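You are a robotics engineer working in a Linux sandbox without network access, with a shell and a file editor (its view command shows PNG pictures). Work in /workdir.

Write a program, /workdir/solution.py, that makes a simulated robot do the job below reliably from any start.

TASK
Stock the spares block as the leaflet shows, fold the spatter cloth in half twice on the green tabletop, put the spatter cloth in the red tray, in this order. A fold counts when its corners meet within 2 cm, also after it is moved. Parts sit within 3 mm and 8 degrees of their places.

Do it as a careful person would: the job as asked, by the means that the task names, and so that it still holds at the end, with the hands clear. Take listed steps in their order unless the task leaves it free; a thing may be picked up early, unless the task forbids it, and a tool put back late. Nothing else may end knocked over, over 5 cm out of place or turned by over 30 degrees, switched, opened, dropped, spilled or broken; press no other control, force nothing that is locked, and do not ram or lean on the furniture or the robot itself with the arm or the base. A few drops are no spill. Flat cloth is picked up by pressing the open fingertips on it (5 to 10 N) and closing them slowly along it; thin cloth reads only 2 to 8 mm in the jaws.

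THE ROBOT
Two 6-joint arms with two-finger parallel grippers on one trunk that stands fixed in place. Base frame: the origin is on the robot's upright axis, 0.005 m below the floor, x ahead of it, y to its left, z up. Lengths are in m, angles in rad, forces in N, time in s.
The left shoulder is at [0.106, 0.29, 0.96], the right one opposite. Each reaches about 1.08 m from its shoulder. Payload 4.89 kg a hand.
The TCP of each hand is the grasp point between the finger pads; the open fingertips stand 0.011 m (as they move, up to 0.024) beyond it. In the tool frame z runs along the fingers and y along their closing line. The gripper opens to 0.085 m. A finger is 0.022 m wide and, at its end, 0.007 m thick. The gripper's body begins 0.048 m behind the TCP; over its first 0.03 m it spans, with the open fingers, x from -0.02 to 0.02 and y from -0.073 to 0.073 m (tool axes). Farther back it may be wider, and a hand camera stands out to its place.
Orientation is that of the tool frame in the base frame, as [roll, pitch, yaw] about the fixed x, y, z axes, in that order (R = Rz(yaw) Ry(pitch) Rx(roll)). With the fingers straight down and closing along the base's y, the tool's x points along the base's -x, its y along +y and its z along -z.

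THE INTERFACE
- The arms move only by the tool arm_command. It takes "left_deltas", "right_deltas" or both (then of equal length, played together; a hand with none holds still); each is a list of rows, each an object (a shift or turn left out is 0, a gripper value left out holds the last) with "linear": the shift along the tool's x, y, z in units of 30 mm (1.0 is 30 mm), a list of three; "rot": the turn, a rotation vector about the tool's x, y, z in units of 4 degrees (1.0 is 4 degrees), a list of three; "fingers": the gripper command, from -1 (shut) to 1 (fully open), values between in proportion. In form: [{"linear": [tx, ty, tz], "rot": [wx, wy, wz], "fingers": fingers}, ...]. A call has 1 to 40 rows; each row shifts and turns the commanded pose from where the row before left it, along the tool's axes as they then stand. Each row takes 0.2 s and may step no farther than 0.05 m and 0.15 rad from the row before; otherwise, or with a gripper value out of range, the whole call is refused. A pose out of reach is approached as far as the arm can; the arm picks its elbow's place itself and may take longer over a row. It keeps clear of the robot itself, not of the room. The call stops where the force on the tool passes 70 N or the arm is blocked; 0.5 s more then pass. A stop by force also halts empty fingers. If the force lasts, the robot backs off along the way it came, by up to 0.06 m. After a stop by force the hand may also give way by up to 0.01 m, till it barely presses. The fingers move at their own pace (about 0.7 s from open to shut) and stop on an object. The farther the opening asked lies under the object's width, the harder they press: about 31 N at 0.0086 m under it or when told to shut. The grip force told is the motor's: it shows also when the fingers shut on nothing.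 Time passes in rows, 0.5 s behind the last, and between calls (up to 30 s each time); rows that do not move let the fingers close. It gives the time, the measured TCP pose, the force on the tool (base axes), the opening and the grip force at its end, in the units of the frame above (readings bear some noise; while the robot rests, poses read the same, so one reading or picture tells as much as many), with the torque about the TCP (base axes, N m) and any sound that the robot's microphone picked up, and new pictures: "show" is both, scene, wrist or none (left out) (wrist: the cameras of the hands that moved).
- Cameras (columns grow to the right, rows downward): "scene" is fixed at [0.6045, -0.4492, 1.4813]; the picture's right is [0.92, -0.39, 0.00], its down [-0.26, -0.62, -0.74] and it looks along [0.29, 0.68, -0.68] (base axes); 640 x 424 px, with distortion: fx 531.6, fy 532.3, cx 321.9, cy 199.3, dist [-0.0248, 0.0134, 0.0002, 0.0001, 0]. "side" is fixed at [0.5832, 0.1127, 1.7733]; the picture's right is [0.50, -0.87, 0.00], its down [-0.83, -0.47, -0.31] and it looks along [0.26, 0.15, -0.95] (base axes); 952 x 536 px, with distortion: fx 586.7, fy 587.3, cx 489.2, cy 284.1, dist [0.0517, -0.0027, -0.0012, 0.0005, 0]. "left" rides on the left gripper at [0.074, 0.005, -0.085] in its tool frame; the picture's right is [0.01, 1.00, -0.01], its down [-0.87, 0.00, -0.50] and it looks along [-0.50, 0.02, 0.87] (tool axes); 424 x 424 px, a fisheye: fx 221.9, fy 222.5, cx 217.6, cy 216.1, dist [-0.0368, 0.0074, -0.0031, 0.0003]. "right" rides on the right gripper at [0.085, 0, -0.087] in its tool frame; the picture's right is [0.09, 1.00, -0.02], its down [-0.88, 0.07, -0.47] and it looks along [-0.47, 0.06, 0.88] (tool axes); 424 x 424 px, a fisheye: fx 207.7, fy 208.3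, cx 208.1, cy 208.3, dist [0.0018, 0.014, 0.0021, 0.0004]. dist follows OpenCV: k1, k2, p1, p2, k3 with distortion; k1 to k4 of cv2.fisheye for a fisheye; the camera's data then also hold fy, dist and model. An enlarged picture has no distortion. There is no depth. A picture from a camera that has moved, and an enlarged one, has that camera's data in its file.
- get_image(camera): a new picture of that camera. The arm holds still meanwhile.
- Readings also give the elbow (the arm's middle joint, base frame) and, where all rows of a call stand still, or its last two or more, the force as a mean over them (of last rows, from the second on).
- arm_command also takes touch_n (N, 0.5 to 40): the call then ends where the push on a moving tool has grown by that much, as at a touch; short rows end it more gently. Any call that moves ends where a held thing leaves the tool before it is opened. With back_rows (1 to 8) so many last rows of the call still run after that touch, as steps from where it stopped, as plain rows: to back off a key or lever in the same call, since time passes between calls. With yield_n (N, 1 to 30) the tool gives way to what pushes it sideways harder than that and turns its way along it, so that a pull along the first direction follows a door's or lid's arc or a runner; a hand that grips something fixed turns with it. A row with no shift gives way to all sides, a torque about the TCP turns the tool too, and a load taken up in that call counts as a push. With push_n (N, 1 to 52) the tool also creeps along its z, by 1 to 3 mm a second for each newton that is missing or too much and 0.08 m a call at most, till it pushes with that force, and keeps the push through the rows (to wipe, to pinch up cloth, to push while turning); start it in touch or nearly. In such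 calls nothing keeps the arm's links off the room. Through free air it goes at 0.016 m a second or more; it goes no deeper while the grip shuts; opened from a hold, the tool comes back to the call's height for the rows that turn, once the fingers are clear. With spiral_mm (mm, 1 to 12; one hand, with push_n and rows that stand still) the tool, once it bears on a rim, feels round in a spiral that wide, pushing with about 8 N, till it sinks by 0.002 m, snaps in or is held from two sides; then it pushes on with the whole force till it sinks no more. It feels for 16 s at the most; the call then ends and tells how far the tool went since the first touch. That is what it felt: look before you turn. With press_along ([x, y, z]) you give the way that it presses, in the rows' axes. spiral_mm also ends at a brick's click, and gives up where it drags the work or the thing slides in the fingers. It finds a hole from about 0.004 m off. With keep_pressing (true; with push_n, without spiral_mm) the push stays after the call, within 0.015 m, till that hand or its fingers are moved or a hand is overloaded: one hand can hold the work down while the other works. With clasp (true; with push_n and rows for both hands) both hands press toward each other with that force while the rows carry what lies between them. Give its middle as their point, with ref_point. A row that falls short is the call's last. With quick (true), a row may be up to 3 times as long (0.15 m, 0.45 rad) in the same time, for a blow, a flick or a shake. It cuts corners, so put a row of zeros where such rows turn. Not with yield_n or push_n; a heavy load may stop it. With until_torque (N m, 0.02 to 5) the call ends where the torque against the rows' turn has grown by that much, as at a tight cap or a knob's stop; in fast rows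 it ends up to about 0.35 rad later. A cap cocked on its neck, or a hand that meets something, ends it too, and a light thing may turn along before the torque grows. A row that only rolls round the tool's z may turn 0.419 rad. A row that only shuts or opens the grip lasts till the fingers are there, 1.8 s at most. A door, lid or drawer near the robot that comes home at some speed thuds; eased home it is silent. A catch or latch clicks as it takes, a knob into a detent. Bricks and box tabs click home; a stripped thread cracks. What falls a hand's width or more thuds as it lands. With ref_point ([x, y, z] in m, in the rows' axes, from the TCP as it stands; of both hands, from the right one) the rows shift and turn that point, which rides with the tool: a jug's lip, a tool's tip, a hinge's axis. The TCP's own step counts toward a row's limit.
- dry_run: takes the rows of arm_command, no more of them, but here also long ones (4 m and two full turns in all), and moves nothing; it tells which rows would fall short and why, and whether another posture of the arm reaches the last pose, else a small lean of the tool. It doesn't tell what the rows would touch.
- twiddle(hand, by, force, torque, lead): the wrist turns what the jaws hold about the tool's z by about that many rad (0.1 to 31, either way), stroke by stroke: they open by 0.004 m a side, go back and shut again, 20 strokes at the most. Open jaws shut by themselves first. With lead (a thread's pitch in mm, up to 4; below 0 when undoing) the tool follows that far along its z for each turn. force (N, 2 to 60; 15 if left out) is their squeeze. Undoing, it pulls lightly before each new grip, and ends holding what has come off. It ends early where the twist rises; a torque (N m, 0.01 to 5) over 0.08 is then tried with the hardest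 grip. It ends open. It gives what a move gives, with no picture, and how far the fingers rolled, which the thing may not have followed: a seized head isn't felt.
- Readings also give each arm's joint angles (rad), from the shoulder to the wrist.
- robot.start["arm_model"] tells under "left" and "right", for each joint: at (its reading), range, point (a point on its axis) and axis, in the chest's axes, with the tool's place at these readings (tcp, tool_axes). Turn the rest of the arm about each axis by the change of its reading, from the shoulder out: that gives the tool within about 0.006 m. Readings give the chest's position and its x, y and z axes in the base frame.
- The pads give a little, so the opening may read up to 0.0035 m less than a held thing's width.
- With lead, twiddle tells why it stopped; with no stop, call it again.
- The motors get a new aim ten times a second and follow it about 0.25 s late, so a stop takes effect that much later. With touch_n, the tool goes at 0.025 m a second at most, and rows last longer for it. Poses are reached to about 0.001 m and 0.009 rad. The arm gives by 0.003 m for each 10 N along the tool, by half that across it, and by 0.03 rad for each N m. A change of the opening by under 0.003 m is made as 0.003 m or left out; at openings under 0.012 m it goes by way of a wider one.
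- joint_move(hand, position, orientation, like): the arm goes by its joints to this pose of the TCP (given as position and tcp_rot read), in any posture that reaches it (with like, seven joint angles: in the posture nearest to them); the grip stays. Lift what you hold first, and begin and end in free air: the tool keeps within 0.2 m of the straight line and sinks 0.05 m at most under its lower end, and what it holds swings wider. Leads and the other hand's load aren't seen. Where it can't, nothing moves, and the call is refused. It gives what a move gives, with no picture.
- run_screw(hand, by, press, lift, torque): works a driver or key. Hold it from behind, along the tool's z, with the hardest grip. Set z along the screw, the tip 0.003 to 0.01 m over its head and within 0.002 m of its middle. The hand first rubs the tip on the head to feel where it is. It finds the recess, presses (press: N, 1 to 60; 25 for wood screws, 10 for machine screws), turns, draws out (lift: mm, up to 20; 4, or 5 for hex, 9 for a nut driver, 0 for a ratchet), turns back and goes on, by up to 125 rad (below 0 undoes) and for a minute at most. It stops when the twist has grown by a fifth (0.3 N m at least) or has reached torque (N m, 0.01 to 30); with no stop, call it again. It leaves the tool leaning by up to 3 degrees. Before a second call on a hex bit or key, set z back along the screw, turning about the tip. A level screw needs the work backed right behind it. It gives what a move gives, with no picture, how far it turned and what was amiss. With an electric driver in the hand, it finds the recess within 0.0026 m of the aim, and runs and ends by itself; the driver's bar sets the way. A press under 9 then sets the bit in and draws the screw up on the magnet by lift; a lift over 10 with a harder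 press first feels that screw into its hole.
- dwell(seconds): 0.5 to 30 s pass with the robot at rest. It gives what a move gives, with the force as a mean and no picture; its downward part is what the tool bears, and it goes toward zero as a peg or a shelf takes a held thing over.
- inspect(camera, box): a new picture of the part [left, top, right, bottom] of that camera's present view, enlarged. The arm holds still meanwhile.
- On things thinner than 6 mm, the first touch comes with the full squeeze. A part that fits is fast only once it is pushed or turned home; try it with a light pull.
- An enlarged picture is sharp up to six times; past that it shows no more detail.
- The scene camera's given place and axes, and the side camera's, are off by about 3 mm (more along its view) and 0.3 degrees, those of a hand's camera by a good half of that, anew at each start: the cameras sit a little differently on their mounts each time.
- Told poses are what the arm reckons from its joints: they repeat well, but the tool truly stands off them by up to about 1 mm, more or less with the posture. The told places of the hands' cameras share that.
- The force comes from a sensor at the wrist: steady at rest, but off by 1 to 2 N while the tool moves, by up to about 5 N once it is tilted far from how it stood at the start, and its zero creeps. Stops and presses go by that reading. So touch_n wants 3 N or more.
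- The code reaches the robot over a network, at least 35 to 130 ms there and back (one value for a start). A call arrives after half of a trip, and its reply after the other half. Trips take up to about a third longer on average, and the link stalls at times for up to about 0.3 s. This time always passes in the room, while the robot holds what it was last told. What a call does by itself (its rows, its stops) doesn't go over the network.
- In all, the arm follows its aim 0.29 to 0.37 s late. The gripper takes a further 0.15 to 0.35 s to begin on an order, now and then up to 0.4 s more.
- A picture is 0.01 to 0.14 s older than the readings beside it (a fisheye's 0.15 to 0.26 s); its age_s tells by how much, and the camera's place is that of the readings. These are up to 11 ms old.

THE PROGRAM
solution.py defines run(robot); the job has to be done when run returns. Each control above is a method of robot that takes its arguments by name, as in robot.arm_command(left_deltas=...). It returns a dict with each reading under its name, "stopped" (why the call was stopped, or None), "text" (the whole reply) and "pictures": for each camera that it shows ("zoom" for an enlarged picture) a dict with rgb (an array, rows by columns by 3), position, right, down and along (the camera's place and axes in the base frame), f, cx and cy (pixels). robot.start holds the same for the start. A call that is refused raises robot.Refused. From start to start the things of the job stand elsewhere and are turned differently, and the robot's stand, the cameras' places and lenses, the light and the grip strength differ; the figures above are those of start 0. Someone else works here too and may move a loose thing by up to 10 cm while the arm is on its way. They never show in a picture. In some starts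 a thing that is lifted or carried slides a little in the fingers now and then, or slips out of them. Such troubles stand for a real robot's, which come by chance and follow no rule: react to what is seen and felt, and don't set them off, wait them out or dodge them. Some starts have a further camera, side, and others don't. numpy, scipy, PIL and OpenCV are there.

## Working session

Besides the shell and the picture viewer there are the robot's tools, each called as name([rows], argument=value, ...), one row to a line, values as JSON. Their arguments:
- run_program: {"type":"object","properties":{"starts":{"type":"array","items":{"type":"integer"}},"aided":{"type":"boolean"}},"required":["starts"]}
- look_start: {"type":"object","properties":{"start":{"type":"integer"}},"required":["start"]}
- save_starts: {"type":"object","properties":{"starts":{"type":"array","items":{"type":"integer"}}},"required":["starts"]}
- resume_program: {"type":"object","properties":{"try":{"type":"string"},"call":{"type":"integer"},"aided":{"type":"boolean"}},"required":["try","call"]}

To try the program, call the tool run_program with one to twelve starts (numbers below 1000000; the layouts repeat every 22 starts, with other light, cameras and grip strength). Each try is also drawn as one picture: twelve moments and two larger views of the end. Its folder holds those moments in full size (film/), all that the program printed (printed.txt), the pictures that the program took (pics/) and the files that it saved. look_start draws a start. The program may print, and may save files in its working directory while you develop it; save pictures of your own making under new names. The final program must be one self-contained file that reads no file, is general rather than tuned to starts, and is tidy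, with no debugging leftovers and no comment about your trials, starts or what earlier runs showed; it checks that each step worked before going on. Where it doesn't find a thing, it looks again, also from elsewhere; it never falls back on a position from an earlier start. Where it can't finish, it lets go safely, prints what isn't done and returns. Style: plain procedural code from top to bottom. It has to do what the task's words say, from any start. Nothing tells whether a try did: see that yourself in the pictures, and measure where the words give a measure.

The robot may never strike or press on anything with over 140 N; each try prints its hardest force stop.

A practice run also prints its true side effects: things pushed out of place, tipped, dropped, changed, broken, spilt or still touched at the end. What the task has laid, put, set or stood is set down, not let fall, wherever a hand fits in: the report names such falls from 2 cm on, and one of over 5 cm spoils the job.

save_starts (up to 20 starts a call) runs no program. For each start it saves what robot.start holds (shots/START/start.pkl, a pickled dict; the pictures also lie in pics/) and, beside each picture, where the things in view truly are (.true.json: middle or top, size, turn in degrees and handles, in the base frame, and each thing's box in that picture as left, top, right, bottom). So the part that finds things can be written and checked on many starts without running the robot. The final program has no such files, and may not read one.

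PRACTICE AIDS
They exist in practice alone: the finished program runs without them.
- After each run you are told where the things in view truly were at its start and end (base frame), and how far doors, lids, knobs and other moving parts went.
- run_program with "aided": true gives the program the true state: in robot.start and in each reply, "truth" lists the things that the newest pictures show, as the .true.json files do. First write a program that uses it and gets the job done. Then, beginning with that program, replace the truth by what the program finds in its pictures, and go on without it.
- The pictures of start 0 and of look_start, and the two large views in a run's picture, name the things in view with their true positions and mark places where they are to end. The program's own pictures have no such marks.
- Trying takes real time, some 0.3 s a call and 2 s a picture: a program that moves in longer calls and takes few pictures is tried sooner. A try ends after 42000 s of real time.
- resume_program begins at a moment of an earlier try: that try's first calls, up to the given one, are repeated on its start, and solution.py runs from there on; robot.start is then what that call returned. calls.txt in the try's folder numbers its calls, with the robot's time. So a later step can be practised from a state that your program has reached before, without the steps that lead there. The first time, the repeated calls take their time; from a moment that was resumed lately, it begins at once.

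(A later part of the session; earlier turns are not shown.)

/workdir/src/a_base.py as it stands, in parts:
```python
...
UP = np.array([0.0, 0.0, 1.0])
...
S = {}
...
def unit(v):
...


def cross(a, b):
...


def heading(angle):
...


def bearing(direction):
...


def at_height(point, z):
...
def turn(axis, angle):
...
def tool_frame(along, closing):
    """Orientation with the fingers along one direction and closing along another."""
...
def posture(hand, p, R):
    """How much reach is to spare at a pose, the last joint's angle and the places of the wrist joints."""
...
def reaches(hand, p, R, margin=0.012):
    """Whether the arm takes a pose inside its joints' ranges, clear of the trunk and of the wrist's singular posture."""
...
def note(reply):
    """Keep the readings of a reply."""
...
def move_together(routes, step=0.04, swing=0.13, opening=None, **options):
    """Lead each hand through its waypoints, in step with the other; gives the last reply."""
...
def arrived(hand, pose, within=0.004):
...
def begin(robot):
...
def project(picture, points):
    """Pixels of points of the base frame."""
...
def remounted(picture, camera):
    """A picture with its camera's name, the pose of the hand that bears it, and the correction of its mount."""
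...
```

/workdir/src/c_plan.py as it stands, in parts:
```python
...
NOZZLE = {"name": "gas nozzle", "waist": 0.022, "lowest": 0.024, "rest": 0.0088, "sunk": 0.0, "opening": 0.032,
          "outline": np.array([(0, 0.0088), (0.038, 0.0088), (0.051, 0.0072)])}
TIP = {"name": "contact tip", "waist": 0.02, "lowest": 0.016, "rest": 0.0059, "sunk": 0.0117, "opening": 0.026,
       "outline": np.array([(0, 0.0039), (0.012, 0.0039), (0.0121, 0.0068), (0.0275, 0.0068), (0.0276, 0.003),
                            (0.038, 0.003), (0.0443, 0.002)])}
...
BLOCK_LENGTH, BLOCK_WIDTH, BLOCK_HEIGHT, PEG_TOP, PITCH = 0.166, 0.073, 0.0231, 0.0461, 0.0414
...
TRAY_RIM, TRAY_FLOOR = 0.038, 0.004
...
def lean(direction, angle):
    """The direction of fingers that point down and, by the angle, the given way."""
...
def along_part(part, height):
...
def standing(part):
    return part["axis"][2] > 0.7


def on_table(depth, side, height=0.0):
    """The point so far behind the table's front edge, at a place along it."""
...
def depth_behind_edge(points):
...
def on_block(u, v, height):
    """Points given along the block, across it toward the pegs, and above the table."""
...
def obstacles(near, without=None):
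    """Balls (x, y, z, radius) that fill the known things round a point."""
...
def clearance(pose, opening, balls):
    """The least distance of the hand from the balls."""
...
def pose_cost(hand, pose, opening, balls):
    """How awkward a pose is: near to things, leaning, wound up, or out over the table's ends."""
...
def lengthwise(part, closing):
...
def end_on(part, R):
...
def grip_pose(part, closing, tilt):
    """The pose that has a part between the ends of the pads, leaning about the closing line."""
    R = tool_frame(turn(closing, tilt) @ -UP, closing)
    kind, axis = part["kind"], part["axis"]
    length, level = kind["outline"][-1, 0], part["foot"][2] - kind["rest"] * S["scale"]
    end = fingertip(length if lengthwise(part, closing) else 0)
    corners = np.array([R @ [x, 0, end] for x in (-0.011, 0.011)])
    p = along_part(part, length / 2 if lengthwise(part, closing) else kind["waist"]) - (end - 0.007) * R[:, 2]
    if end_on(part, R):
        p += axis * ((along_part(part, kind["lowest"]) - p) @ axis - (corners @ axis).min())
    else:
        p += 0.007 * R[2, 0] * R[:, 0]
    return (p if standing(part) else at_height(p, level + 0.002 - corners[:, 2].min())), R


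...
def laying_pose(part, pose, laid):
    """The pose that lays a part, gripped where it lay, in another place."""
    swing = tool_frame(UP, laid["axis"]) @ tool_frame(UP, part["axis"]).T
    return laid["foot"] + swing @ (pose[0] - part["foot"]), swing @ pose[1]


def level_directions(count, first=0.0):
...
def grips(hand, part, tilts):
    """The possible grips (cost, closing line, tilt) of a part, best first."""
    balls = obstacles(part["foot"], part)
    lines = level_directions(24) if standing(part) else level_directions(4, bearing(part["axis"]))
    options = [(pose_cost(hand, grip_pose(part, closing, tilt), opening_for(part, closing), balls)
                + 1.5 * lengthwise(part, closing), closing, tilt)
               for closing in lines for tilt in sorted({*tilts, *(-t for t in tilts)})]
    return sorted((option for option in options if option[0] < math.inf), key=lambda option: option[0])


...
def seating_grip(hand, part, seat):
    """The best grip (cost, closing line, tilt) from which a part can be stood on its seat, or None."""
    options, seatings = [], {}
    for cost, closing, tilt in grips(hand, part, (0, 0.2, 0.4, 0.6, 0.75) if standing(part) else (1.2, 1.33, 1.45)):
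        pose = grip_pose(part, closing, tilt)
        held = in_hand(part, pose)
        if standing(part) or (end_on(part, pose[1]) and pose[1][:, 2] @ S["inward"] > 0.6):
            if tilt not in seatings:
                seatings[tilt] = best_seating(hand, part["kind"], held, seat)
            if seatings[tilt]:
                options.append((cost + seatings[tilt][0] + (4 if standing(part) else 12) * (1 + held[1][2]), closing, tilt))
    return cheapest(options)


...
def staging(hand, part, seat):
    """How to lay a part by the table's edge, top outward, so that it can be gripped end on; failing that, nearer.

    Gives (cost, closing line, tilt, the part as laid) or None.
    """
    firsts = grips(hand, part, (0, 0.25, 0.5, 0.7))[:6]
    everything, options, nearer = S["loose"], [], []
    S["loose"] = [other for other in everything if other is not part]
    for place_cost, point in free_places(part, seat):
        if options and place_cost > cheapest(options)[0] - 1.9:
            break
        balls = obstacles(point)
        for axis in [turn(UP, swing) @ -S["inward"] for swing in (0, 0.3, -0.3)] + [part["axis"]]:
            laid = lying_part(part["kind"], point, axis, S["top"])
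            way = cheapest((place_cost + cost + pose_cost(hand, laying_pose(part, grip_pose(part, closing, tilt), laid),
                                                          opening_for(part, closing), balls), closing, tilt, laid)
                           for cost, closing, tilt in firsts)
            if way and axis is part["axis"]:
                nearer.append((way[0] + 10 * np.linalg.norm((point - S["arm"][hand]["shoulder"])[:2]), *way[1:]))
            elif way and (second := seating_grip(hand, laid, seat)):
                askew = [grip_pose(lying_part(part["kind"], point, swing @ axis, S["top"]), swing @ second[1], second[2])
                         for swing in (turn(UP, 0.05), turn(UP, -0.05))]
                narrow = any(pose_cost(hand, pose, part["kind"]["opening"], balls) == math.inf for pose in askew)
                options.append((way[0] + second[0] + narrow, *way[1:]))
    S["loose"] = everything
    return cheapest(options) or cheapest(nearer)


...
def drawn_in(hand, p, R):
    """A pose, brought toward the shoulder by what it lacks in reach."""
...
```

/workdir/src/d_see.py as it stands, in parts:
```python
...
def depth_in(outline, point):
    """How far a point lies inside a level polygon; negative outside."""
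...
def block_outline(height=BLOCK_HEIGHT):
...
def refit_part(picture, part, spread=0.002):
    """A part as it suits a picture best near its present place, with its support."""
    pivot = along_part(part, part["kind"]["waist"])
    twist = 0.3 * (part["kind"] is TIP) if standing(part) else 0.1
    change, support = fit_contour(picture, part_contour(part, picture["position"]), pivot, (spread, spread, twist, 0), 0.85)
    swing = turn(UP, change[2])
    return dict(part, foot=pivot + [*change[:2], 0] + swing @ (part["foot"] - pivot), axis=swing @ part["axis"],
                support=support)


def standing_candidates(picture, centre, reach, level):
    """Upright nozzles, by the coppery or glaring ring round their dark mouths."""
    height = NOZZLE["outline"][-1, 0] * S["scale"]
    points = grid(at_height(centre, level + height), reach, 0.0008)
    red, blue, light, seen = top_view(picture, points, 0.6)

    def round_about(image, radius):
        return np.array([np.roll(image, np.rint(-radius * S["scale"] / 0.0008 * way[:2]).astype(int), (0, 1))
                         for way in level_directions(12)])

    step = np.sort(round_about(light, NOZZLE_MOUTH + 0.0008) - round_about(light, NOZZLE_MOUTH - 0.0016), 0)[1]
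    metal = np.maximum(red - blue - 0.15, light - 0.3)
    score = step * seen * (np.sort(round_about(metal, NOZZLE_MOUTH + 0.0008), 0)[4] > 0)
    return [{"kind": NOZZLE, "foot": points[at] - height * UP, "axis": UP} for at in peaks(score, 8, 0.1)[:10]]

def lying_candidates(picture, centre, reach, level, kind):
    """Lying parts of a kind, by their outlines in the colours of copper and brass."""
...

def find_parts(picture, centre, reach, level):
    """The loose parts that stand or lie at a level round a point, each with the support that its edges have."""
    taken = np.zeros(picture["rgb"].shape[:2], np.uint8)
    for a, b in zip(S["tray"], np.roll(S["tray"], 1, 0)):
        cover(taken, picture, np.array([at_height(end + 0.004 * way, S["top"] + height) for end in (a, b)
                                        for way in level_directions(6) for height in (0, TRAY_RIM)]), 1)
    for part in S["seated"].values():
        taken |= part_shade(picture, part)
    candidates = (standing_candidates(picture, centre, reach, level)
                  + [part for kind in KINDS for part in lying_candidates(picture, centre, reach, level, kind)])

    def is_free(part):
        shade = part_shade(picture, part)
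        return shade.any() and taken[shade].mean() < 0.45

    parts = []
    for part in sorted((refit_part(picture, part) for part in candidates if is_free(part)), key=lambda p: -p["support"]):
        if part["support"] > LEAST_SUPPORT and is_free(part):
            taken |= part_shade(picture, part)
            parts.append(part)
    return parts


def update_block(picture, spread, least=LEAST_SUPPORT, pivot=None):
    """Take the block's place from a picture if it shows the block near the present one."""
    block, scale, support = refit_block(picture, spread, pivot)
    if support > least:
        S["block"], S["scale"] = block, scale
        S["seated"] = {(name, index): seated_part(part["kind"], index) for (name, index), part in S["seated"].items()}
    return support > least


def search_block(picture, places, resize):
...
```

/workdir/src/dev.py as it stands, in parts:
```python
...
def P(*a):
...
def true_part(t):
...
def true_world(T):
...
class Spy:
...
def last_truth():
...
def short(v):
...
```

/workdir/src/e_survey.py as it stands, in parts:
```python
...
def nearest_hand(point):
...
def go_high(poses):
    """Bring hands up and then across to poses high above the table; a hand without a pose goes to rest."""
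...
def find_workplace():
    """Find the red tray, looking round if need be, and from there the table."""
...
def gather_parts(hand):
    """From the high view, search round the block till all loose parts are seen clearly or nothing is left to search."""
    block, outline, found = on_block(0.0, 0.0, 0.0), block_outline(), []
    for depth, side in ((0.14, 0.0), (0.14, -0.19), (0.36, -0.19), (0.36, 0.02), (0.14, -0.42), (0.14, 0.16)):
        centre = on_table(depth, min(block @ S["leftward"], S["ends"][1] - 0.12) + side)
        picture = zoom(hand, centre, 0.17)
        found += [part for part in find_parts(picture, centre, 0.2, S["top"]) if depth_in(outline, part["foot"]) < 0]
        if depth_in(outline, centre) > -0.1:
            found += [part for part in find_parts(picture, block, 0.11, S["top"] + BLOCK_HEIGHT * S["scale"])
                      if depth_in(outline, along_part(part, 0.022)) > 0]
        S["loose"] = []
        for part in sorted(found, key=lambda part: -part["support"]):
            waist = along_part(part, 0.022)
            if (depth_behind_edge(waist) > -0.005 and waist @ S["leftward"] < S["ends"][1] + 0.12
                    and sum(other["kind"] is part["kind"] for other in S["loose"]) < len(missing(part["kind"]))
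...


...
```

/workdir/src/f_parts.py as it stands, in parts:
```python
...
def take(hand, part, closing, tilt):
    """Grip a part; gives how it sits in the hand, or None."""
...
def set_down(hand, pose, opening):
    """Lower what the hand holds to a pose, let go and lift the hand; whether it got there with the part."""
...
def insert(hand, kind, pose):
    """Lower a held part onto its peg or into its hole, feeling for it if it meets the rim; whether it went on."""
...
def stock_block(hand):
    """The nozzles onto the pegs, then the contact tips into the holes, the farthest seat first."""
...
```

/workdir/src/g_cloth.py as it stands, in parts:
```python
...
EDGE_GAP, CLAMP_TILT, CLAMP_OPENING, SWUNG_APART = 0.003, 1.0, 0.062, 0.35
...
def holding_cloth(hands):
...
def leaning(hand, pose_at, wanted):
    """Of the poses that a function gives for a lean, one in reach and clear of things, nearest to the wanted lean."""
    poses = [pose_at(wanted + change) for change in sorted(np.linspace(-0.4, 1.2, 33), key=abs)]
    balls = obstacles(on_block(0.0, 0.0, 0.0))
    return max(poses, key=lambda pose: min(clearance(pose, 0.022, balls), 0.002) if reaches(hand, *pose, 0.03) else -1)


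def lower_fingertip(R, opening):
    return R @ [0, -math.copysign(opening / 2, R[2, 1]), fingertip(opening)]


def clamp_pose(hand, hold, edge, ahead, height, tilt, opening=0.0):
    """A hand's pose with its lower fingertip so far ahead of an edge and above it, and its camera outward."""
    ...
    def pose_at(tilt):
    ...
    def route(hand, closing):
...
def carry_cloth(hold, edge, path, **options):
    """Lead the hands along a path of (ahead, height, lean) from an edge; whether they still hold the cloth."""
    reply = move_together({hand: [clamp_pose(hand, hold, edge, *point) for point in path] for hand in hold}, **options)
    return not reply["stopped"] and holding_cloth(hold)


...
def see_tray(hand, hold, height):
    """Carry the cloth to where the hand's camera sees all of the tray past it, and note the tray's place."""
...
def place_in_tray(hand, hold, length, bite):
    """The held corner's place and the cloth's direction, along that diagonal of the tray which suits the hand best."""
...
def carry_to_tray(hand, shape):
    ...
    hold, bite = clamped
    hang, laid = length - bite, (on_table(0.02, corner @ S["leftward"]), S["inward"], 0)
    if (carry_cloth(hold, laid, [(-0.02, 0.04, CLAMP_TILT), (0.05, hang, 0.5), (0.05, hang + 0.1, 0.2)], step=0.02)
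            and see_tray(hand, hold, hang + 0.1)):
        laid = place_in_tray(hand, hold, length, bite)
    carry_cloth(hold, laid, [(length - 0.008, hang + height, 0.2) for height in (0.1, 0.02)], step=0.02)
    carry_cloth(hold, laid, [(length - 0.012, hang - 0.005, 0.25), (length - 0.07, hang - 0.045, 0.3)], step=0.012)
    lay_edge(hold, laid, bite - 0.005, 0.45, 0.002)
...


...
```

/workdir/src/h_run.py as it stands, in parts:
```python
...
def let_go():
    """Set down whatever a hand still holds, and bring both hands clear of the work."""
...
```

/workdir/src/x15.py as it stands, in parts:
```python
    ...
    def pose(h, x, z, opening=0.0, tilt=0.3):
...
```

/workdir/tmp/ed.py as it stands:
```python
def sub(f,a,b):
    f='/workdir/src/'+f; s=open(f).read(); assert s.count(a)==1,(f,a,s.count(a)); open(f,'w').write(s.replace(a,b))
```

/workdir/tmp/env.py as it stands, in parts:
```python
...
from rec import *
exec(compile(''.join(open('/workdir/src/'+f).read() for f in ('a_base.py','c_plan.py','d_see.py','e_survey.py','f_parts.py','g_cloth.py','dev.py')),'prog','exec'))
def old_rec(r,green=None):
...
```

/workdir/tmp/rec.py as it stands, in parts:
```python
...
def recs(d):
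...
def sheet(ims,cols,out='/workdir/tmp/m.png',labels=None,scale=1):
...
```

```bash
cd /workdir/tmp && cp -r ../src src_073 && head -14 ../runs/062_start163/log.txt | cut -c1-160; python3 - <<'E'
from ed import sub
# ---- reach
sub('g_cloth.py','''    """Of the poses that a function gives for a lean, one in reach and clear of things, nearest to the wanted lean."""
    poses = [pose_at(wanted + change) for change in sorted(np.linspace(-0.4, 1.2, 33), key=abs)]
    balls = obstacles(on_block(0.0, 0.0, 0.0))
    return max(poses, key=lambda pose: min(clearance(pose, 0.022, balls), 0.002) if reaches(hand, *pose, 0.03) else -1)
''','''    """Of the poses that a function gives for a lean, one in reach and clear of things, nearest to the wanted lean."""
    poses = [pose_at(wanted + change) for change in sorted(np.linspace(-0.4, 1.2, 33), key=abs)]
    balls = obstacles(on_block(0.0, 0.0, 0.0))

    def merit(pose):
        if reaches(hand, *pose, 0.03):
            return min(clearance(pose, 0.022, balls), 0.002)
        return min(posture(hand, *pose)[0], 0.01) - 1
    return drawn_in(hand, *max(poses, key=merit))
''')
sub('g_cloth.py','''    """Lead the hands along a path of (ahead, height, lean) from an edge; whether they still hold the cloth."""
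    reply = move_together({hand: [clamp_pose(hand, hold, edge, *point) for point in path] for hand in hold}, **options)
    return not reply["stopped"] and holding_cloth(hold)
''','''    """Lead the hands along a path of (ahead, height, lean) from an edge; whether they got there with the cloth."""
    routes = {hand: [clamp_pose(hand, hold, edge, *point) for point in path] for hand in hold}
    move_together(routes, **options)
    return all(arrived(hand, route[-1], 0.01) for hand, route in routes.items()) and holding_cloth(hold)
''')
sub('g_cloth.py','''    hang, laid = length - bite, (on_table(0.02, corner @ S["leftward"]), S["inward"], 0)
    if (carry_cloth(hold, laid, [(-0.02, 0.04, CLAMP_TILT), (0.05, hang, 0.5), (0.05, hang + 0.1, 0.2)], step=0.02)
            and see_tray(hand, hold, hang + 0.1)):
        laid = place_in_tray(hand, hold, length, bite)
    carry_cloth(hold, laid, [(length - 0.008, hang + height, 0.2) for height in (0.1, 0.02)], step=0.02)
''','''    hang, back = length - bite, (on_table(0.02, corner @ S["leftward"]), S["inward"], 0)
    way_down = [(length - 0.008, hang + height, 0.2) for height in (0.1, 0.02)]
    laid = (carry_cloth(hold, back, [(-0.02, 0.04, CLAMP_TILT), (0.05, hang, 0.5), (0.05, hang + 0.1, 0.2)], step=0.02)
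            and see_tray(hand, hold, hang + 0.1) and place_in_tray(hand, hold, length, bite))
    if not (laid and carry_cloth(hold, laid, way_down, step=0.02)):
        laid = back
        carry_cloth(hold, laid, way_down, step=0.02)
''')
# ---- propped parts
sub('c_plan.py','''    return part["axis"][2] > 0.7
''','''    return part["axis"][2] > 0.999


def propped(part):
    """Whether a part leans on something, neither upright nor flat."""
    return abs(part["axis"][2]) > 0.05 and not standing(part)
''')
sub('c_plan.py','''    R = tool_frame(turn(closing, tilt) @ -UP, closing)
    kind, axis = part["kind"], part["axis"]
    length, level = kind["outline"][-1, 0], part["foot"][2] - kind["rest"] * S["scale"]
''','''    kind, axis = part["kind"], part["axis"]
    up = UP if standing(part) else tool_frame(axis, UP)[:, 1]
    R = tool_frame(turn(closing, tilt) @ -up, closing)
    length, underside = kind["outline"][-1, 0], part["foot"] @ up - kind["rest"] * S["scale"]
''')
sub('c_plan.py','''        p += 0.007 * R[2, 0] * R[:, 0]
    return (p if standing(part) else at_height(p, level + 0.002 - corners[:, 2].min())), R
''','''        p += 0.007 * (R[:, 0] @ up) * R[:, 0]
    return (p if standing(part) else p + up * (underside + 0.002 - ((p + corners) @ up).min())), R
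''')
sub('c_plan.py','''    swing = tool_frame(UP, laid["axis"]) @ tool_frame(UP, part["axis"]).T
''','''    swing = tool_frame(laid["axis"], UP) @ tool_frame(part["axis"], UP).T
''')
sub('c_plan.py','''    lines = level_directions(24) if standing(part) else level_directions(4, bearing(part["axis"]))
''','''    lines = level_directions(24 if standing(part) else 2 if propped(part) else 4, bearing(part["axis"]) + math.pi / 2)
''')
sub('c_plan.py','''        if standing(part) or (end_on(part, pose[1]) and pose[1][:, 2] @ S["inward"] > 0.6):
''','''        if standing(part) or (end_on(part, pose[1]) and pose[1][:, 2] @ S["inward"] > 0.6 and not propped(part)):
''')
sub('c_plan.py','''    firsts = grips(hand, part, (0, 0.25, 0.5, 0.7))[:6]
''','''    firsts, unturned = grips(hand, part, (0, 0.25, 0.5, 0.7))[:6], heading(bearing(part["axis"]))
''')
sub('c_plan.py','''for swing in (0, 0.3, -0.3)] + [part["axis"]]:''','''for swing in (0, 0.3, -0.3)] + [unturned]:''')
sub('c_plan.py','''if way and axis is part["axis"]:''','''if way and axis is unturned:''')
E
grep -n "standing(" ../src/[cdef]_*.py | cut -c1-170
```

```text
24 41 survey (right,0) -> right top 0.7358 sc 1.025 blk (0.9015,-0.1817,3.9396) front 0.590@-47.3 ends (-0.3046,0.6317) seated 0 loose (gS[850, -64, 736]s0.66,g
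  STOP 30 ['move_together', 'move', 'go', 'g'] stopped in row 7 (right hand): the held thing left the tool; the commanded pose is now the measured one
30 51 go (right,(([0.7758, -0.1881, 0.874],A),([0.9578, -0.1524, 0.874],A),([0.9578, -0.1524, 0.854 -> False 
30 51 hover_over_seat (right,gas,([0.0064, 0.0007, 0.0502],[-0.1987, -0.0035, -0.9801]),0) -> None 
30 51 seat_part (right,gS[779, -188, 736]s0.72,0) -> False 
35 54 survey (right,0) -> right top 0.7358 sc 1.025 blk (0.8992,-0.1820,3.9407) front 0.590@-47.3 ends (-0.3046,0.6317) seated 0 loose (gS[850, -63, 736]s0.66,g
37 65 look_at_part (right,gL[804, -164, 745]s0.65) -> False 
37 65 seat_part (right,gL[804, -164, 745]s0.65,0) -> False 
42 73 survey (right,1) -> right top 0.7358 sc 1.025 blk (0.8992,-0.1816,3.9404) front 0.586@-47.5 ends (-0.3046,0.6680) seated 0 loose (gS[850, -63, 736]s0.68,g
192 382 survey (right,0) -> right top 0.7358 sc 1.025 blk (0.8988,-0.1822,3.9414) front 0.586@-47.5 ends (-0.3046,0.6680) seated 6 loose () TRUE top 0.736 front
200 382 survey (right,0) -> right top 0.7358 sc 1.025 blk (0.8989,-0.1820,3.9427) front 0.586@-47.5 ends (-0.3046,0.6680) seated 6 loose (gL[980, -160, 745]s0.4
201 407 go (right,(([0.7943, -0.256, 1.0758],A),([0.9543, -0.1706, 0.8749],A),([0.9543, -0.1706, 0.82 -> False 
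202 407 look_at_part (right,gL[980, -160, 745]s0.43) -> False 
202 407 seat_part (right,gL[980, -160, 745]s0.43,0) -> False 
../src/c_plan.py:62:def standing(part):
../src/c_plan.py:68:    return abs(part["axis"][2]) > 0.05 and not standing(part)
../src/c_plan.py:152:    return standing(part) or R[:, 2] @ part["axis"] < -0.8
../src/c_plan.py:163:    up = UP if standing(part) else tool_frame(axis, UP)[:, 1]
../src/c_plan.py:173:    return (p if standing(part) else p + up * (underside + 0.002 - ((p + corners) @ up).min())), R
../src/c_plan.py:204:    lines = level_directions(24 if standing(part) else 2 if propped(part) else 4, bearing(part["axis"]) + math.pi / 2)
../src/c_plan.py:222:    for cost, closing, tilt in grips(hand, part, (0, 0.2, 0.4, 0.6, 0.75) if standing(part) else (1.2, 1.33, 1.45)):
../src/c_plan.py:225:        if standing(part) or (end_on(part, pose[1]) and pose[1][:, 2] @ S["inward"] > 0.6 and not propped(part)):
../src/c_plan.py:229:                options.append((cost + seatings[tilt][0] + (4 if standing(part) else 12) * (1 + held[1][2]), closing, tilt))
../src/d_see.py:156:        steps, pieces = steps[:0 if standing(part) else 2] + steps[5:], hexagon_pieces(part, toward)
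../src/d_see.py:228:    twist = 0.3 * (part["kind"] is TIP) if standing(part) else 0.1
../src/f_parts.py:15:        level = part["foot"][2] - (0 if standing(part) else part["kind"]["rest"] * S["scale"])
../src/f_parts.py:99:        plan = seating_grip(hand, part, seat) if standing(part) else staging(hand, part, seat)
../src/f_parts.py:106:        if grip and (regrips or standing(part) or grip[0] < 3):
```

```bash
cd /workdir/tmp && python3 - <<'E'
from ed import sub
sub('d_see.py','''    return dict(part, foot=pivot + [*change[:2], 0] + swing @ (part["foot"] - pivot), axis=swing @ part["axis"],
                support=support)
''','''    return dict(part, foot=pivot + [*change[:2], 0] + swing @ (part["foot"] - pivot), axis=swing @ part["axis"],
                support=support, eye=picture["position"])


def refit_propped(picture, part):
    """The best fit of a part as leaning on something, in the directions that look alike from where it was seen."""
    kind, fits = part["kind"], [dict(part, support=0.0)]
    half, rest = kind["outline"][-1, 0] / 2 * S["scale"], kind["rest"] * S["scale"]
    middle = part["foot"] + half * part["axis"]
    ray = part["eye"] - middle
    for angle in np.arange(24) * math.pi / 12:
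        axis = turn(cross(part["axis"], ray), angle) @ part["axis"]
        height = S["top"] + half * abs(axis[2]) + rest * math.hypot(axis[0], axis[1])
        if 0.15 < abs(axis[2]) < 0.93:
            foot = middle + ray * (height - middle[2]) / ray[2] - half * axis
            fits.append(refit_part(picture, {"kind": kind, "foot": foot, "axis": axis}, 0.003))
    return max(fits, key=lambda fit: fit["support"])
''')
E
cat > ../src/xq.py <<'E'

import random
def prop_parts(robot):
    begin(robot); robot.get_image(camera="scene"); T = last_truth()
    go_high({}); robot.get_image(camera="scene"); T = T + last_truth(); true_world(T)
    hand = nearest_hand(on_block(0.0, 0.0, 0.0)); rng = random.Random(int(S["block"][0] * 1e4)); used = []
    for kind in (NOZZLE, NOZZLE, TIP):
        part = rng.choice([p for p in S["loose"] if p["kind"] is kind and "put" not in p]); done = False
        for trial in range(400):
            tray = kind is NOZZLE and rng.random() < 0.12
            O, H = (S["tray"], TRAY_RIM) if tray else (block_outline(), BLOCK_HEIGHT * S["scale"])
            k = rng.randrange(4); a, b = O[k], O[k - 1]; q = at_height(a + rng.uniform(0.08, 0.92) * (b - a), S["top"] + H)
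            n = unit(cross(UP, b - a)); n *= np.sign(n @ (O.mean(0) - q)); w = turn(UP, rng.uniform(-0.4, 0.4)) @ n
            ang = rng.uniform(0.9, 1.1) if tray else rng.uniform(0.5, 1.05) if kind is NOZZLE else rng.uniform(0.6, 0.9)
            axis = w * math.cos(ang) + UP * math.sin(ang); up = tool_frame(axis, UP)[:, 1]
            foot = q - axis * H / axis[2] + up * kind["rest"] * S["scale"] + 0.001 * UP
            if kind is TIP and rng.random() < 0.5: foot, axis = foot + axis * 0.044, -axis
            goal = {"kind": kind, "foot": foot, "axis": axis}
            others = [along_part(p, 0.022) for p in S["loose"] if p is not part]
            if depth_behind_edge(foot) < 0.02 or foot @ S["leftward"] > S["ends"][1] or depth_in(S["tray"], foot) > -0.005 or depth_in(block_outline(), q - 0.03 * w) > -0.005 or depth_in(S["cloth"], foot) > -0.01 or min(np.linalg.norm((o - along_part(goal, 0.022))[:2]) for o in others) < 0.05 or np.linalg.norm(foot - on_block(0., 0., 0.)) > 0.2: continue
            side = unit(cross(UP, w)) * rng.choice((1, -1))
            for c, closing, tilt in grips(hand, part, (0, 0.4, 0.7))[:8]:
                g = grip_pose(part, closing, tilt)
                if kind is TIP: pose = laying_pose(part, g, goal)
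                else:
                    sw = tool_frame(axis, side) @ tool_frame(UP, closing).T; pose = (foot + sw @ (g[0] - part["foot"]), sw @ g[1])
                if not lengthwise(part, closing) and pose_cost(hand, pose, kind["opening"], obstacles(foot, part)) < 2.2:
                    done = take(hand, part, closing, tilt) and set_down(hand, pose, kind["opening"]); part.update(goal, put=1)
                    P("PROP", kind["name"], "tray" if tray else "block", round(ang, 2), short(foot), done); done = True; break
            if done: break
    go_high({})
_run2 = _run
def run(robot):
    spy = Spy(robot); prop_parts(spy)
    r = spy.get_image(camera="scene"); P([(t["name"][0], t["centre"], t["tilt"]) for t in last_truth() if "tilt" in t and 3 < t["tilt"] and abs(t["tilt"] - 90) > 3])
    cams, pose = S["cameras"], dict(S["pose"]); begin(spy); note(r); S["pose"].update(pose); S["aim"] = dict(pose); S["cameras"] = cams
    try: stock_block(find_workplace())
    except RuntimeError as e: print("FAILED", e)
    let_go()
E
cd .. && python3 - <<'E'
import sys; sys.path.insert(0,'tmp')
from ed import sub
sub('f_parts.py','''        level = part["foot"][2] - (0 if standing(part) else part["kind"]["rest"] * S["scale"])
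        seen += [other for other in find_parts(picture, middle, 0.06, level)
                 if other["kind"] is part["kind"] and np.linalg.norm(along_part(other, 0.024) - middle) < 0.018]
''','''        seen += [other for other in find_parts(picture, middle, 0.06)
                 if other["kind"] is part["kind"] and np.linalg.norm(along_part(other, 0.024) - middle) < 0.018]
    if all(other["support"] < 0.48 for other in seen) and "eye" in part:
        seen.append(refit_propped(picture, part))
''')
sub('e_survey.py','''    block, outline, found = on_block(0.0, 0.0, 0.0), block_outline(), []
''','''    block, found = on_block(0.0, 0.0, 0.0), []
''')
sub('e_survey.py','''        found += [part for part in find_parts(picture, centre, 0.2, S["top"]) if depth_in(outline, part["foot"]) < 0]
        if depth_in(outline, centre) > -0.1:
            found += [part for part in find_parts(picture, block, 0.11, S["top"] + BLOCK_HEIGHT * S["scale"])
                      if depth_in(outline, along_part(part, 0.022)) > 0]
''','''        found += find_parts(picture, centre, 0.2)
''')
sub('d_see.py','''def find_parts(picture, centre, reach, level):
''','''def parts_at_level(picture, centre, reach, level):
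''')
sub('d_see.py','''            parts.append(part)
    return parts
''','''            parts.append(part)
    return parts


def find_parts(picture, centre, reach):
    """The loose parts round a point, on the table and on the block."""
    outline = block_outline()
    parts = [part for part in parts_at_level(picture, centre, reach, S["top"]) if depth_in(outline, part["foot"]) < 0]
    if depth_in(outline, centre) > -reach / 2:
        parts += [part for part in parts_at_level(picture, outline.mean(0), 0.11, outline[0, 2])
                  if depth_in(outline, along_part(part, 0.022)) > 0]
    return parts
''')
E
./mk dev2 xf xq
```

```text
(no output)
```

run_program(starts=[183,185,180,188], aided=true)

```text
start 183: the program ran to its end; ended at 386 s after 179 calls; force stops 0; side effects: none; picture: runs/077_start183/film.png
truly, at the start (base frame, m): spares block middle [0.723, 0.508, 0.772], turned -87.0 degrees; gas nozzle middle [0.632, 0.472, 0.774], turned 72.0 degrees; contact tip middle [0.682, 0.379, 0.754], turned 106.0 degrees; gas nozzle middle [0.634, 0.42, 0.774], turned 39.0 degrees; contact tip middle [0.65, 0.33, 0.754], turned 110.0 degrees; gas nozzle middle [0.868, 0.608, 0.774], turned 110.0 degrees; contact tip middle [0.78, 0.4, 0.754], turned 86.0 degrees; gas nozzle middle [0.638, 0.276, 0.774], turned 141.0 degrees; contact tip middle [0.772, 0.326, 0.754], turned 87.0 degrees; spatter cloth middle [0.869, 0.171, 0.75], its own corners [[0.733, 0.322, 0.749], [0.711, 0.044, 0.75], [1.004, 0.037, 0.749], [1.02, 0.281, 0.749]], 97% lying open; green tabletop top [0.981, -0.21, 0.748], turned -87.0 degrees; red tray top [0.925, 0.445, 0.752], turned -89.0 degrees; blue work t-shirt middle [0.799, -0.25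, 0.771], its own corners (two of the hem, then the upper outer ends) [[0.863, -0.048, 0.749], [0.794, -0.192, 0.749], [0.916, -0.277, 0.76], [0.868, -0.12, 0.764]], the middle of its top edge [0.823, -0.411, 0.789], 23% lying open
truly, at the end (base frame, m): spares block middle [0.723, 0.507, 0.772], turned -87.0 degrees; gas nozzle middle [0.74, 0.572, 0.799], turned 87.0 degrees; contact tip middle [0.7, 0.528, 0.783], turned 123.0 degrees; gas nozzle middle [0.743, 0.53, 0.799], turned 112.0 degrees; contact tip middle [0.705, 0.442, 0.783], turned 138.0 degrees; gas nozzle middle [0.745, 0.487, 0.799], turned 141.0 degrees; contact tip middle [0.698, 0.57, 0.783], turned 14.0 degrees; gas nozzle middle [0.747, 0.445, 0.799], turned -128.0 degrees; contact tip middle [0.703, 0.485, 0.783], turned 91.0 degrees; spatter cloth middle [0.868, 0.173, 0.75], its own corners [[0.734, 0.325, 0.752], [0.71, 0.046, 0.75], [1.001, 0.037, 0.749], [1.019, 0.283, 0.749]], 97% lying open; green tabletop top [0.981, -0.21, 0.748], turned -87.0 degrees; red tray top [0.925, 0.445, 0.752], turned -89.0 degrees

start 185: the program ran to its end; ended at 229 s after 129 calls; force stops 0; side effects: none; picture: runs/077_start185/film.png
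truly, at the start (base frame, m): spares block middle [0.9, -0.182, 0.76], turned -134.0 degrees; gas nozzle middle [0.821, -0.109, 0.762], turned 23.0 degrees; contact tip middle [0.731, -0.196, 0.742], turned 43.0 degrees; gas nozzle middle [0.85, -0.063, 0.762], turned -108.0 degrees; contact tip middle [0.717, -0.257, 0.742], turned 46.0 degrees; gas nozzle middle [0.677, -0.228, 0.762], turned -113.0 degrees; contact tip middle [0.806, -0.259, 0.742], turned 46.0 degrees; gas nozzle middle [0.779, -0.188, 0.762], turned -153.0 degrees; contact tip middle [0.77, -0.327, 0.742], turned 48.0 degrees; spatter cloth middle [0.677, -0.47, 0.737], its own corners [[0.688, -0.268, 0.737], [0.475, -0.448, 0.738], [0.677, -0.661, 0.737], [0.861, -0.499, 0.737]], 97% lying open; green tabletop top [0.492, -0.818, 0.736], turned -137.0 degrees; red tray top [0.955, -0.365, 0.74], turned -136.0 degrees; blue work t-shirt middle [0.346, -0.704, 0.758], its own corners (two of the hem, then the upper outer ends) [[0.541, -0.624, 0.737], [0.386, -0.663, 0.737], [0.399, -0.811, 0.748], [0.49, -0.674, 0.752]], the middle of its top edge [0.237, -0.824, 0.777], 23% lying open; degreaser spray bottle middle [0.913, 0.202, 0.848], turned 170.0 degrees
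truly, at the end (base frame, m): spares block middle [0.9, -0.182, 0.76], turned -134.0 degrees; gas nozzle middle [0.93, -0.181, 0.787], turned 67.0 degrees; contact tip middle [0.731, -0.196, 0.742], turned 43.0 degrees; gas nozzle middle [0.9, -0.211, 0.787], turned -105.0 degrees; contact tip middle [0.717, -0.257, 0.742], turned 46.0 degrees; gas nozzle middle [0.99, -0.137, 0.762], turned 103.0 degrees; contact tip middle [0.806, -0.259, 0.742], turned 46.0 degrees; gas nozzle middle [0.959, -0.15, 0.787], turned -136.0 degrees; contact tip middle [0.895, -0.098, 0.742], turned -144.0 degrees; spatter cloth middle [0.677, -0.47, 0.737], its own corners [[0.688, -0.268, 0.737], [0.475, -0.448, 0.738], [0.677, -0.661, 0.737], [0.861, -0.499, 0.737]], 97% lying open; green tabletop top [0.492, -0.818, 0.736], turned -137.0 degrees; red tray top [0.955, -0.365, 0.74], turned -136.0 degrees
FAILED a gas nozzle could not be found

start 180: the program ran to its end; ended at 457 s after 219 calls; force stops 0; side effects: none; picture: runs/077_start180/film.png
truly, at the start (base frame, m): spares block middle [0.802, 0.411, 0.761], turned -108.0 degrees; gas nozzle middle [0.691, 0.477, 0.764], turned -157.0 degrees; contact tip middle [0.685, 0.263, 0.743], turned 88.0 degrees; gas nozzle middle [0.735, 0.471, 0.764], turned 104.0 degrees; contact tip middle [0.803, 0.188, 0.743], turned 88.0 degrees; gas nozzle middle [0.693, 0.332, 0.764], turned 106.0 degrees; contact tip middle [0.823, 0.262, 0.743], turned 90.0 degrees; gas nozzle middle [0.673, 0.359, 0.764], turned -139.0 degrees; contact tip middle [0.734, 0.227, 0.743], turned 83.0 degrees; spatter cloth middle [0.855, 0.032, 0.739], its own corners [[0.718, 0.18, 0.738], [0.7, -0.098, 0.74],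 [0.993, -0.101, 0.738], [1.005, 0.14, 0.738]], 97% lying open; green tabletop top [0.924, -0.36, 0.738], turned -95.0 degrees; red tray top [0.995, 0.284, 0.741], turned -102.0 degrees
truly, at the end (base frame, m): spares block middle [0.802, 0.411, 0.761], turned -108.0 degrees; gas nozzle middle [0.857, 0.491, 0.764], turned 29.0 degrees; contact tip middle [0.775, 0.397, 0.772], turned 110.0 degrees; gas nozzle middle [0.829, 0.425, 0.788], turned 68.0 degrees; contact tip middle [0.788, 0.437, 0.772], turned 119.0 degrees; gas nozzle middle [0.815, 0.383, 0.788], turned -143.0 degrees; contact tip middle [0.763, 0.357, 0.772], turned 180.0 degrees; gas nozzle middle [0.803, 0.344, 0.788], turned -80.0 degrees; contact tip middle [0.801, 0.477, 0.772], turned 135.0 degrees; spatter cloth middle [0.855, 0.033, 0.739], its own corners [[0.718, 0.183, 0.738], [0.699, -0.096, 0.739], [0.993, -0.1, 0.738], [1.005, 0.141, 0.738]], 97% lying open; green tabletop top [0.924, -0.36, 0.738], turned -95.0 degrees; red tray top [0.995, 0.284, 0.741], turned -102.0 degrees

start 188: the program ran to its end; ended at 261 s after 133 calls; force stops 0; side effects: none; picture: runs/077_start188/film.png
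truly, at the start (base frame, m): spares block middle [0.92, -0.114, 0.759], turned -119.0 degrees; gas nozzle middle [0.983, -0.024, 0.762], turned 39.0 degrees; contact tip middle [0.779, -0.157, 0.742], turned 52.0 degrees; gas nozzle middle [0.809, -0.059, 0.762], turned -68.0 degrees; contact tip middle [0.747, -0.2, 0.742], turned 66.0 degrees; gas nozzle middle [0.852, -0.055, 0.762], turned -18.0 degrees; contact tip middle [0.834, -0.207, 0.742], turned 50.0 degrees; gas nozzle middle [0.784, -0.123, 0.762], turned -41.0 degrees; contact tip middle [0.837, -0.29, 0.742], turned 61.0 degrees; spatter cloth middle [0.736, -0.413, 0.737], its own corners [[0.731, -0.211, 0.737], [0.533, -0.407, 0.738], [0.751, -0.604, 0.737], [0.921, -0.429, 0.737]], 96% lying open; green tabletop top [0.543, -0.772, 0.736], turned -134.0 degrees; red tray top [1.036, -0.287, 0.74], turned -134.0 degrees; blue work t-shirt middle [0.391, -0.666, 0.758], its own corners (two of the hem, then the upper outer ends) [[0.582, -0.576, 0.737], [0.429, -0.623, 0.737], [0.45, -0.771, 0.748], [0.533, -0.629, 0.752]], the middle of its top edge [0.288, -0.793, 0.777], 23% lying open; brush jar middle [0.879, 0.264, 0.791], turned -126.0 degrees
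truly, at the end (base frame, m): spares block middle [0.92, -0.114, 0.759], turned -119.0 degrees; gas nozzle middle [0.94, -0.008, 0.757], turned -68.0 degrees; contact tip middle [0.779, -0.157, 0.742], turned 52.0 degrees; gas nozzle middle [0.928, -0.143, 0.786], turned -38.0 degrees; contact tip middle [0.747, -0.2, 0.742], turned 66.0 degrees; gas nozzle middle [0.969, -0.068, 0.786], turned 7.0 degrees; contact tip middle [0.87, -0.21, 0.742], turned 7.0 degrees; gas nozzle middle [0.948, -0.106, 0.786], turned -41.0 degrees; contact tip middle [0.837, -0.29, 0.742], turned 61.0 degrees; spatter cloth middle [0.736, -0.413, 0.737], its own corners [[0.731, -0.211, 0.737], [0.533, -0.407, 0.738], [0.751, -0.604, 0.737], [0.921, -0.429, 0.737]], 96% lying open; green tabletop top [0.543, -0.772, 0.736], turned -134.0 degrees; red tray top [1.036, -0.287, 0.74], turned -134.0 degrees; blue work t-shirt middle [0.391, -0.666, 0.758], its own corners (two of the hem, then the upper outer ends) [[0.582, -0.576, 0.737], [0.429, -0.623, 0.737], [0.45, -0.771, 0.748], [0.533, -0.629, 0.752]], the middle of its top edge [0.288, -0.793, 0.777], 23% lying open
FAILED a gas nozzle could not be seated
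```

```bash
cd /workdir && for d in runs/077_*; do echo == $d; grep -v -E "survey|seat_part" $d/log.txt | cut -c1-170 | head -14; done
```

```text
== runs/077_start180
PROP gas nozzle block 1.05 [0.859, 0.397, 0.7435] True
PROP gas nozzle block 0.98 [0.8657, 0.5026, 0.744] True
PROP contact tip block 0.63 [0.7624, 0.41, 0.7698] True
[('g', [0.857, 0.491, 0.764], 33), ('g', [0.846, 0.401, 0.764], 32), ('c', [0.743, 0.414, 0.752], 126)]
  STOP 79 ['move_together', 'move', 'go', 'g'] stopped in row 4 (left hand): the held thing left the tool; the commanded pose is now the measured one
79 168 go (left,(([0.6937, 0.3325, 0.8761],A),([0.8154, 0.3846, 0.8761],A),([0.8154, 0.3846, 0.8524] -> False 
79 168 hover_over_seat (left,gas,([0.0003, -0.0001, 0.048],[-0.002, 0.0016, -1.0]),2) -> None 
== runs/077_start183
  STOP 7 ['move_together', 'move', 'go', 'g'] stopped in row 5 (left hand): the held thing left the tool; the commanded pose is now the measured one
7 31 go (left,(([0.634, 0.42, 0.8871],A),([0.6882, 0.5882, 0.8871],A),([0.6882, 0.5882, 0.8226],A) -> False 
7 31 set_down (left,([0.6882, 0.5882, 0.7946],A),0.0320) -> False 
PROP gas nozzle block 0.98 [0.6809, 0.6144, 0.7541] False
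PROP contact tip block 0.62 [0.7632, 0.4809, 0.7794] True
[]
== runs/077_start185
PROP gas nozzle block 0.92 [1.0033, -0.129, 0.7425] True
PROP contact tip block 0.75 [0.9113, -0.1197, 0.7713] True
[('g', [0.99, -0.137, 0.762], 39)]
91 176 go (right,(([0.7929, -0.2525, 1.0768],A),([0.9536, -0.1716, 0.8746],A),([0.9536, -0.1716, 0.8 -> False 
92 176 look_at_part (right,gL[982, -161, 745]s0.41) -> False 
== runs/077_start188
PROP gas nozzle block 0.59 [0.9434, 0.0137, 0.7445] True
PROP contact tip block 0.65 [0.8796, -0.1895, 0.7683] True
[('g', [0.94, -0.008, 0.757], 56)]
83 156 staging (right,gL[941, 15, 743]s0.45,[0.9074, -0.1794, 0.759]) -> None 
94 177 staging (right,gL[942, 13, 743]s0.45,[0.9071, -0.1802, 0.759]) -> None 
105 200 look_at_part (right,gL[957, -33, 744]s0.47) -> False 
121 228 staging (right,gL[941, 15, 743]s0.46,[0.9072, -0.18, 0.759]) -> None 
132 251 staging (right,gL[942, 15, 743]s0.40,[0.9077, -0.1802, 0.759]) -> None 
```

```bash
cd /workdir/tmp && cat > u4.py <<'E'
exec(open('/workdir/tmp/env.py').read())
def load(r):
    S.clear(); S.update(r['S'])
    for p in S['loose']+list(S['seated'].values()): p['kind']=NOZZLE if p['kind']['name']=='gas nozzle' else TIP
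    return remounted({k:(np.array(v) if isinstance(v,list) else v) for k,v in r['pic'].items()},r['cam'])
def mid(p): return along_part(p,p['kind']['outline'][-1,0]/2)
def err(p,t): return f"{p['kind']['name'][0]} s{p['support']:.2f} d{np.linalg.norm(mid(p)-mid(t))*1000:.0f} a{math.degrees(math.acos(np.clip(p['axis']@t['axis'],-1,1))):.0f}"
if __name__=='__main__':
  ims=[];labs=[]
  for d in sys.argv[1:]:
    seen=set()
    for r in recs(d):
        if 'zoom' not in r['tags'] or not {'gather_parts','look_at_part'}&set(r['tags']): continue
        p=load(r)
        for t in r['truth']:
            if t['name'] in('gas nozzle','contact tip') and 3<t['tilt'] and abs(t['tilt']-90)>8:
                tp=true_part(t); px=project(p,mid(tp)); h,w=p['rgb'].shape[:2]
                key=(tuple(t['centre']),tuple((p['position']*50).round()))
                if not(30<px[0]<w-30 and 30<px[1]<h-30) or key in seen: continue
                seen.add(key); close='look_at_part' in r['tags']
                c=[refit_part(p,x) for x in standing_candidates(p,mid(tp),.06 if close else .2,S['top'])+lying_candidates(p,mid(tp),.06 if close else .2,S['top'],tp['kind']) if np.linalg.norm(mid(x)-mid(tp))<0.035]
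                print(d[-3:],r['n'],'close' if close else 'high',t['tilt'],'true:',err(refit_part(p,tp),tp),'| flat',[err(x,tp) for x in c],'| prop',[err(refit_propped(p,x),tp) for x in c[:1]])
                s=int(np.linalg.norm(project(p,mid(tp)+0.045*p['right'])-px)); x,y=px.astype(int)
                ims.append(cv2.resize(cv2.copyMakeBorder(p['rgb'],s,s,s,s,0)[y:y+2*s,x:x+2*s],(150,150))); labs.append(f"{d[-3:]} {r['n']}")
  sheet(ims,9,labels=labs)
E
python3 u4.py ../runs/077_* ../runs/062_start163 | cut -c1-190
```

```text
180 43 high 33 true: g s0.22 d11 a19 | flat ['g s0.38 d17 a33'] | prop ['g s0.60 d6 a128']
180 43 high 32 true: g s0.43 d6 a10 | flat ['g s0.37 d16 a32', 'g s0.36 d17 a79', 'g s0.37 d17 a100'] | prop ['g s0.26 d11 a28']
180 43 high 126 true: c s0.50 d1 a2 | flat ['c s0.44 d6 a39', 'c s0.39 d7 a141'] | prop ['c s0.50 d5 a69']
180 54 close 32 true: g s0.23 d2 a6 | flat ['g s0.27 d15 a32', 'g s0.27 d23 a118', 'g s0.25 d24 a65'] | prop ['g s0.27 d14 a137']
180 188 high 33 true: g s0.21 d3 a21 | flat ['g s0.30 d22 a33'] | prop ['g s0.51 d18 a98']
180 188 high 126 true: c s0.43 d1 a2 | flat ['c s0.40 d10 a41', 'c s0.35 d11 a139'] | prop ['c s0.47 d9 a130']
180 195 close 126 true: c s0.55 d1 a2 | flat ['c s0.31 d12 a37', 'c s0.27 d15 a142'] | prop ['c s0.50 d2 a7']
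180 218 high 33 true: g s0.15 d4 a16 | flat ['g s0.36 d17 a33'] | prop ['g s0.43 d3 a54']
185 36 high 39 true: g s0.24 d5 a7 | flat [] | prop []
185 92 close 39 true: g s0.16 d7 a11 | flat ['g s0.25 d20 a127', 'g s0.25 d22 a52'] | prop ['g s0.30 d19 a165']
185 96 high 39 true: g s0.30 d2 a0 | flat ['g s0.64 d8 a39', 'g s0.46 d18 a52', 'g s0.59 d19 a128'] | prop ['g s0.53 d11 a99']
185 105 high 39 true: g s0.56 d3 a7 | flat ['g s0.58 d20 a39', 'g s0.47 d18 a128', 'g s0.46 d19 a52'] | prop ['g s0.55 d18 a155']
185 123 high 39 true: g s0.31 d3 a1 | flat ['g s0.63 d9 a39', 'g s0.61 d18 a128', 'g s0.48 d18 a52'] | prop ['g s0.53 d12 a143']
188 36 high 56 true: g s0.16 d6 a14 | flat ['g s0.31 d30 a56', 'g s0.44 d20 a97', 'g s0.45 d20 a82'] | prop ['g s0.25 d39 a38']
188 83 close 57 true: g s0.10 d5 a15 | flat [] | prop []
188 87 high 57 true: g s0.22 d9 a28 | flat ['g s0.32 d31 a57', 'g s0.44 d16 a95', 'g s0.44 d15 a82'] | prop ['g s0.29 d40 a138']
188 98 high 57 true: g s0.15 d7 a8 | flat ['g s0.27 d31 a57', 'g s0.45 d17 a93', 'g s0.46 d17 a88'] | prop ['g s0.25 d31 a82']
188 105 close 57 true: g s0.13 d3 a9 | flat ['g s0.32 d21 a73', 'g s0.32 d21 a107'] | prop ['g s0.47 d3 a91']
188 109 high 57 true: g s0.23 d8 a26 | flat ['g s0.36 d31 a57', 'g s0.43 d15 a100', 'g s0.45 d15 a81'] | prop ['g s0.30 d41 a141']
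188 118 high 57 true: g s0.15 d3 a14 | flat ['g s0.31 d30 a57', 'g s0.40 d16 a99', 'g s0.46 d15 a81'] | prop ['g s0.23 d23 a58']
188 125 high 57 true: g s0.15 d7 a8 | flat ['g s0.29 d31 a57', 'g s0.46 d17 a93', 'g s0.47 d17 a86'] | prop ['g s0.24 d31 a82']
188 132 close 57 true: g s0.13 d3 a10 | flat [] | prop []
163 34 high 56 true: g s0.64 d1 a9 | flat ['g s0.65 d14 a41', 'g s0.63 d14 a139'] | prop ['g s0.66 d2 a13']
163 37 close 56 true: g s0.65 d1 a10 | flat ['g s0.25 d30 a56', 'g s0.31 d14 a146', 'g s0.32 d16 a34'] | prop ['g s0.27 d12 a158']
163 41 high 56 true: g s0.62 d1 a9 | flat ['g s0.61 d14 a44', 'g s0.60 d14 a136'] | prop ['g s0.65 d8 a29']
163 44 close 56 true: g s0.72 d0 a9 | flat ['g s0.39 d14 a142', 'g s0.43 d14 a38'] | prop ['g s0.64 d2 a11']
```

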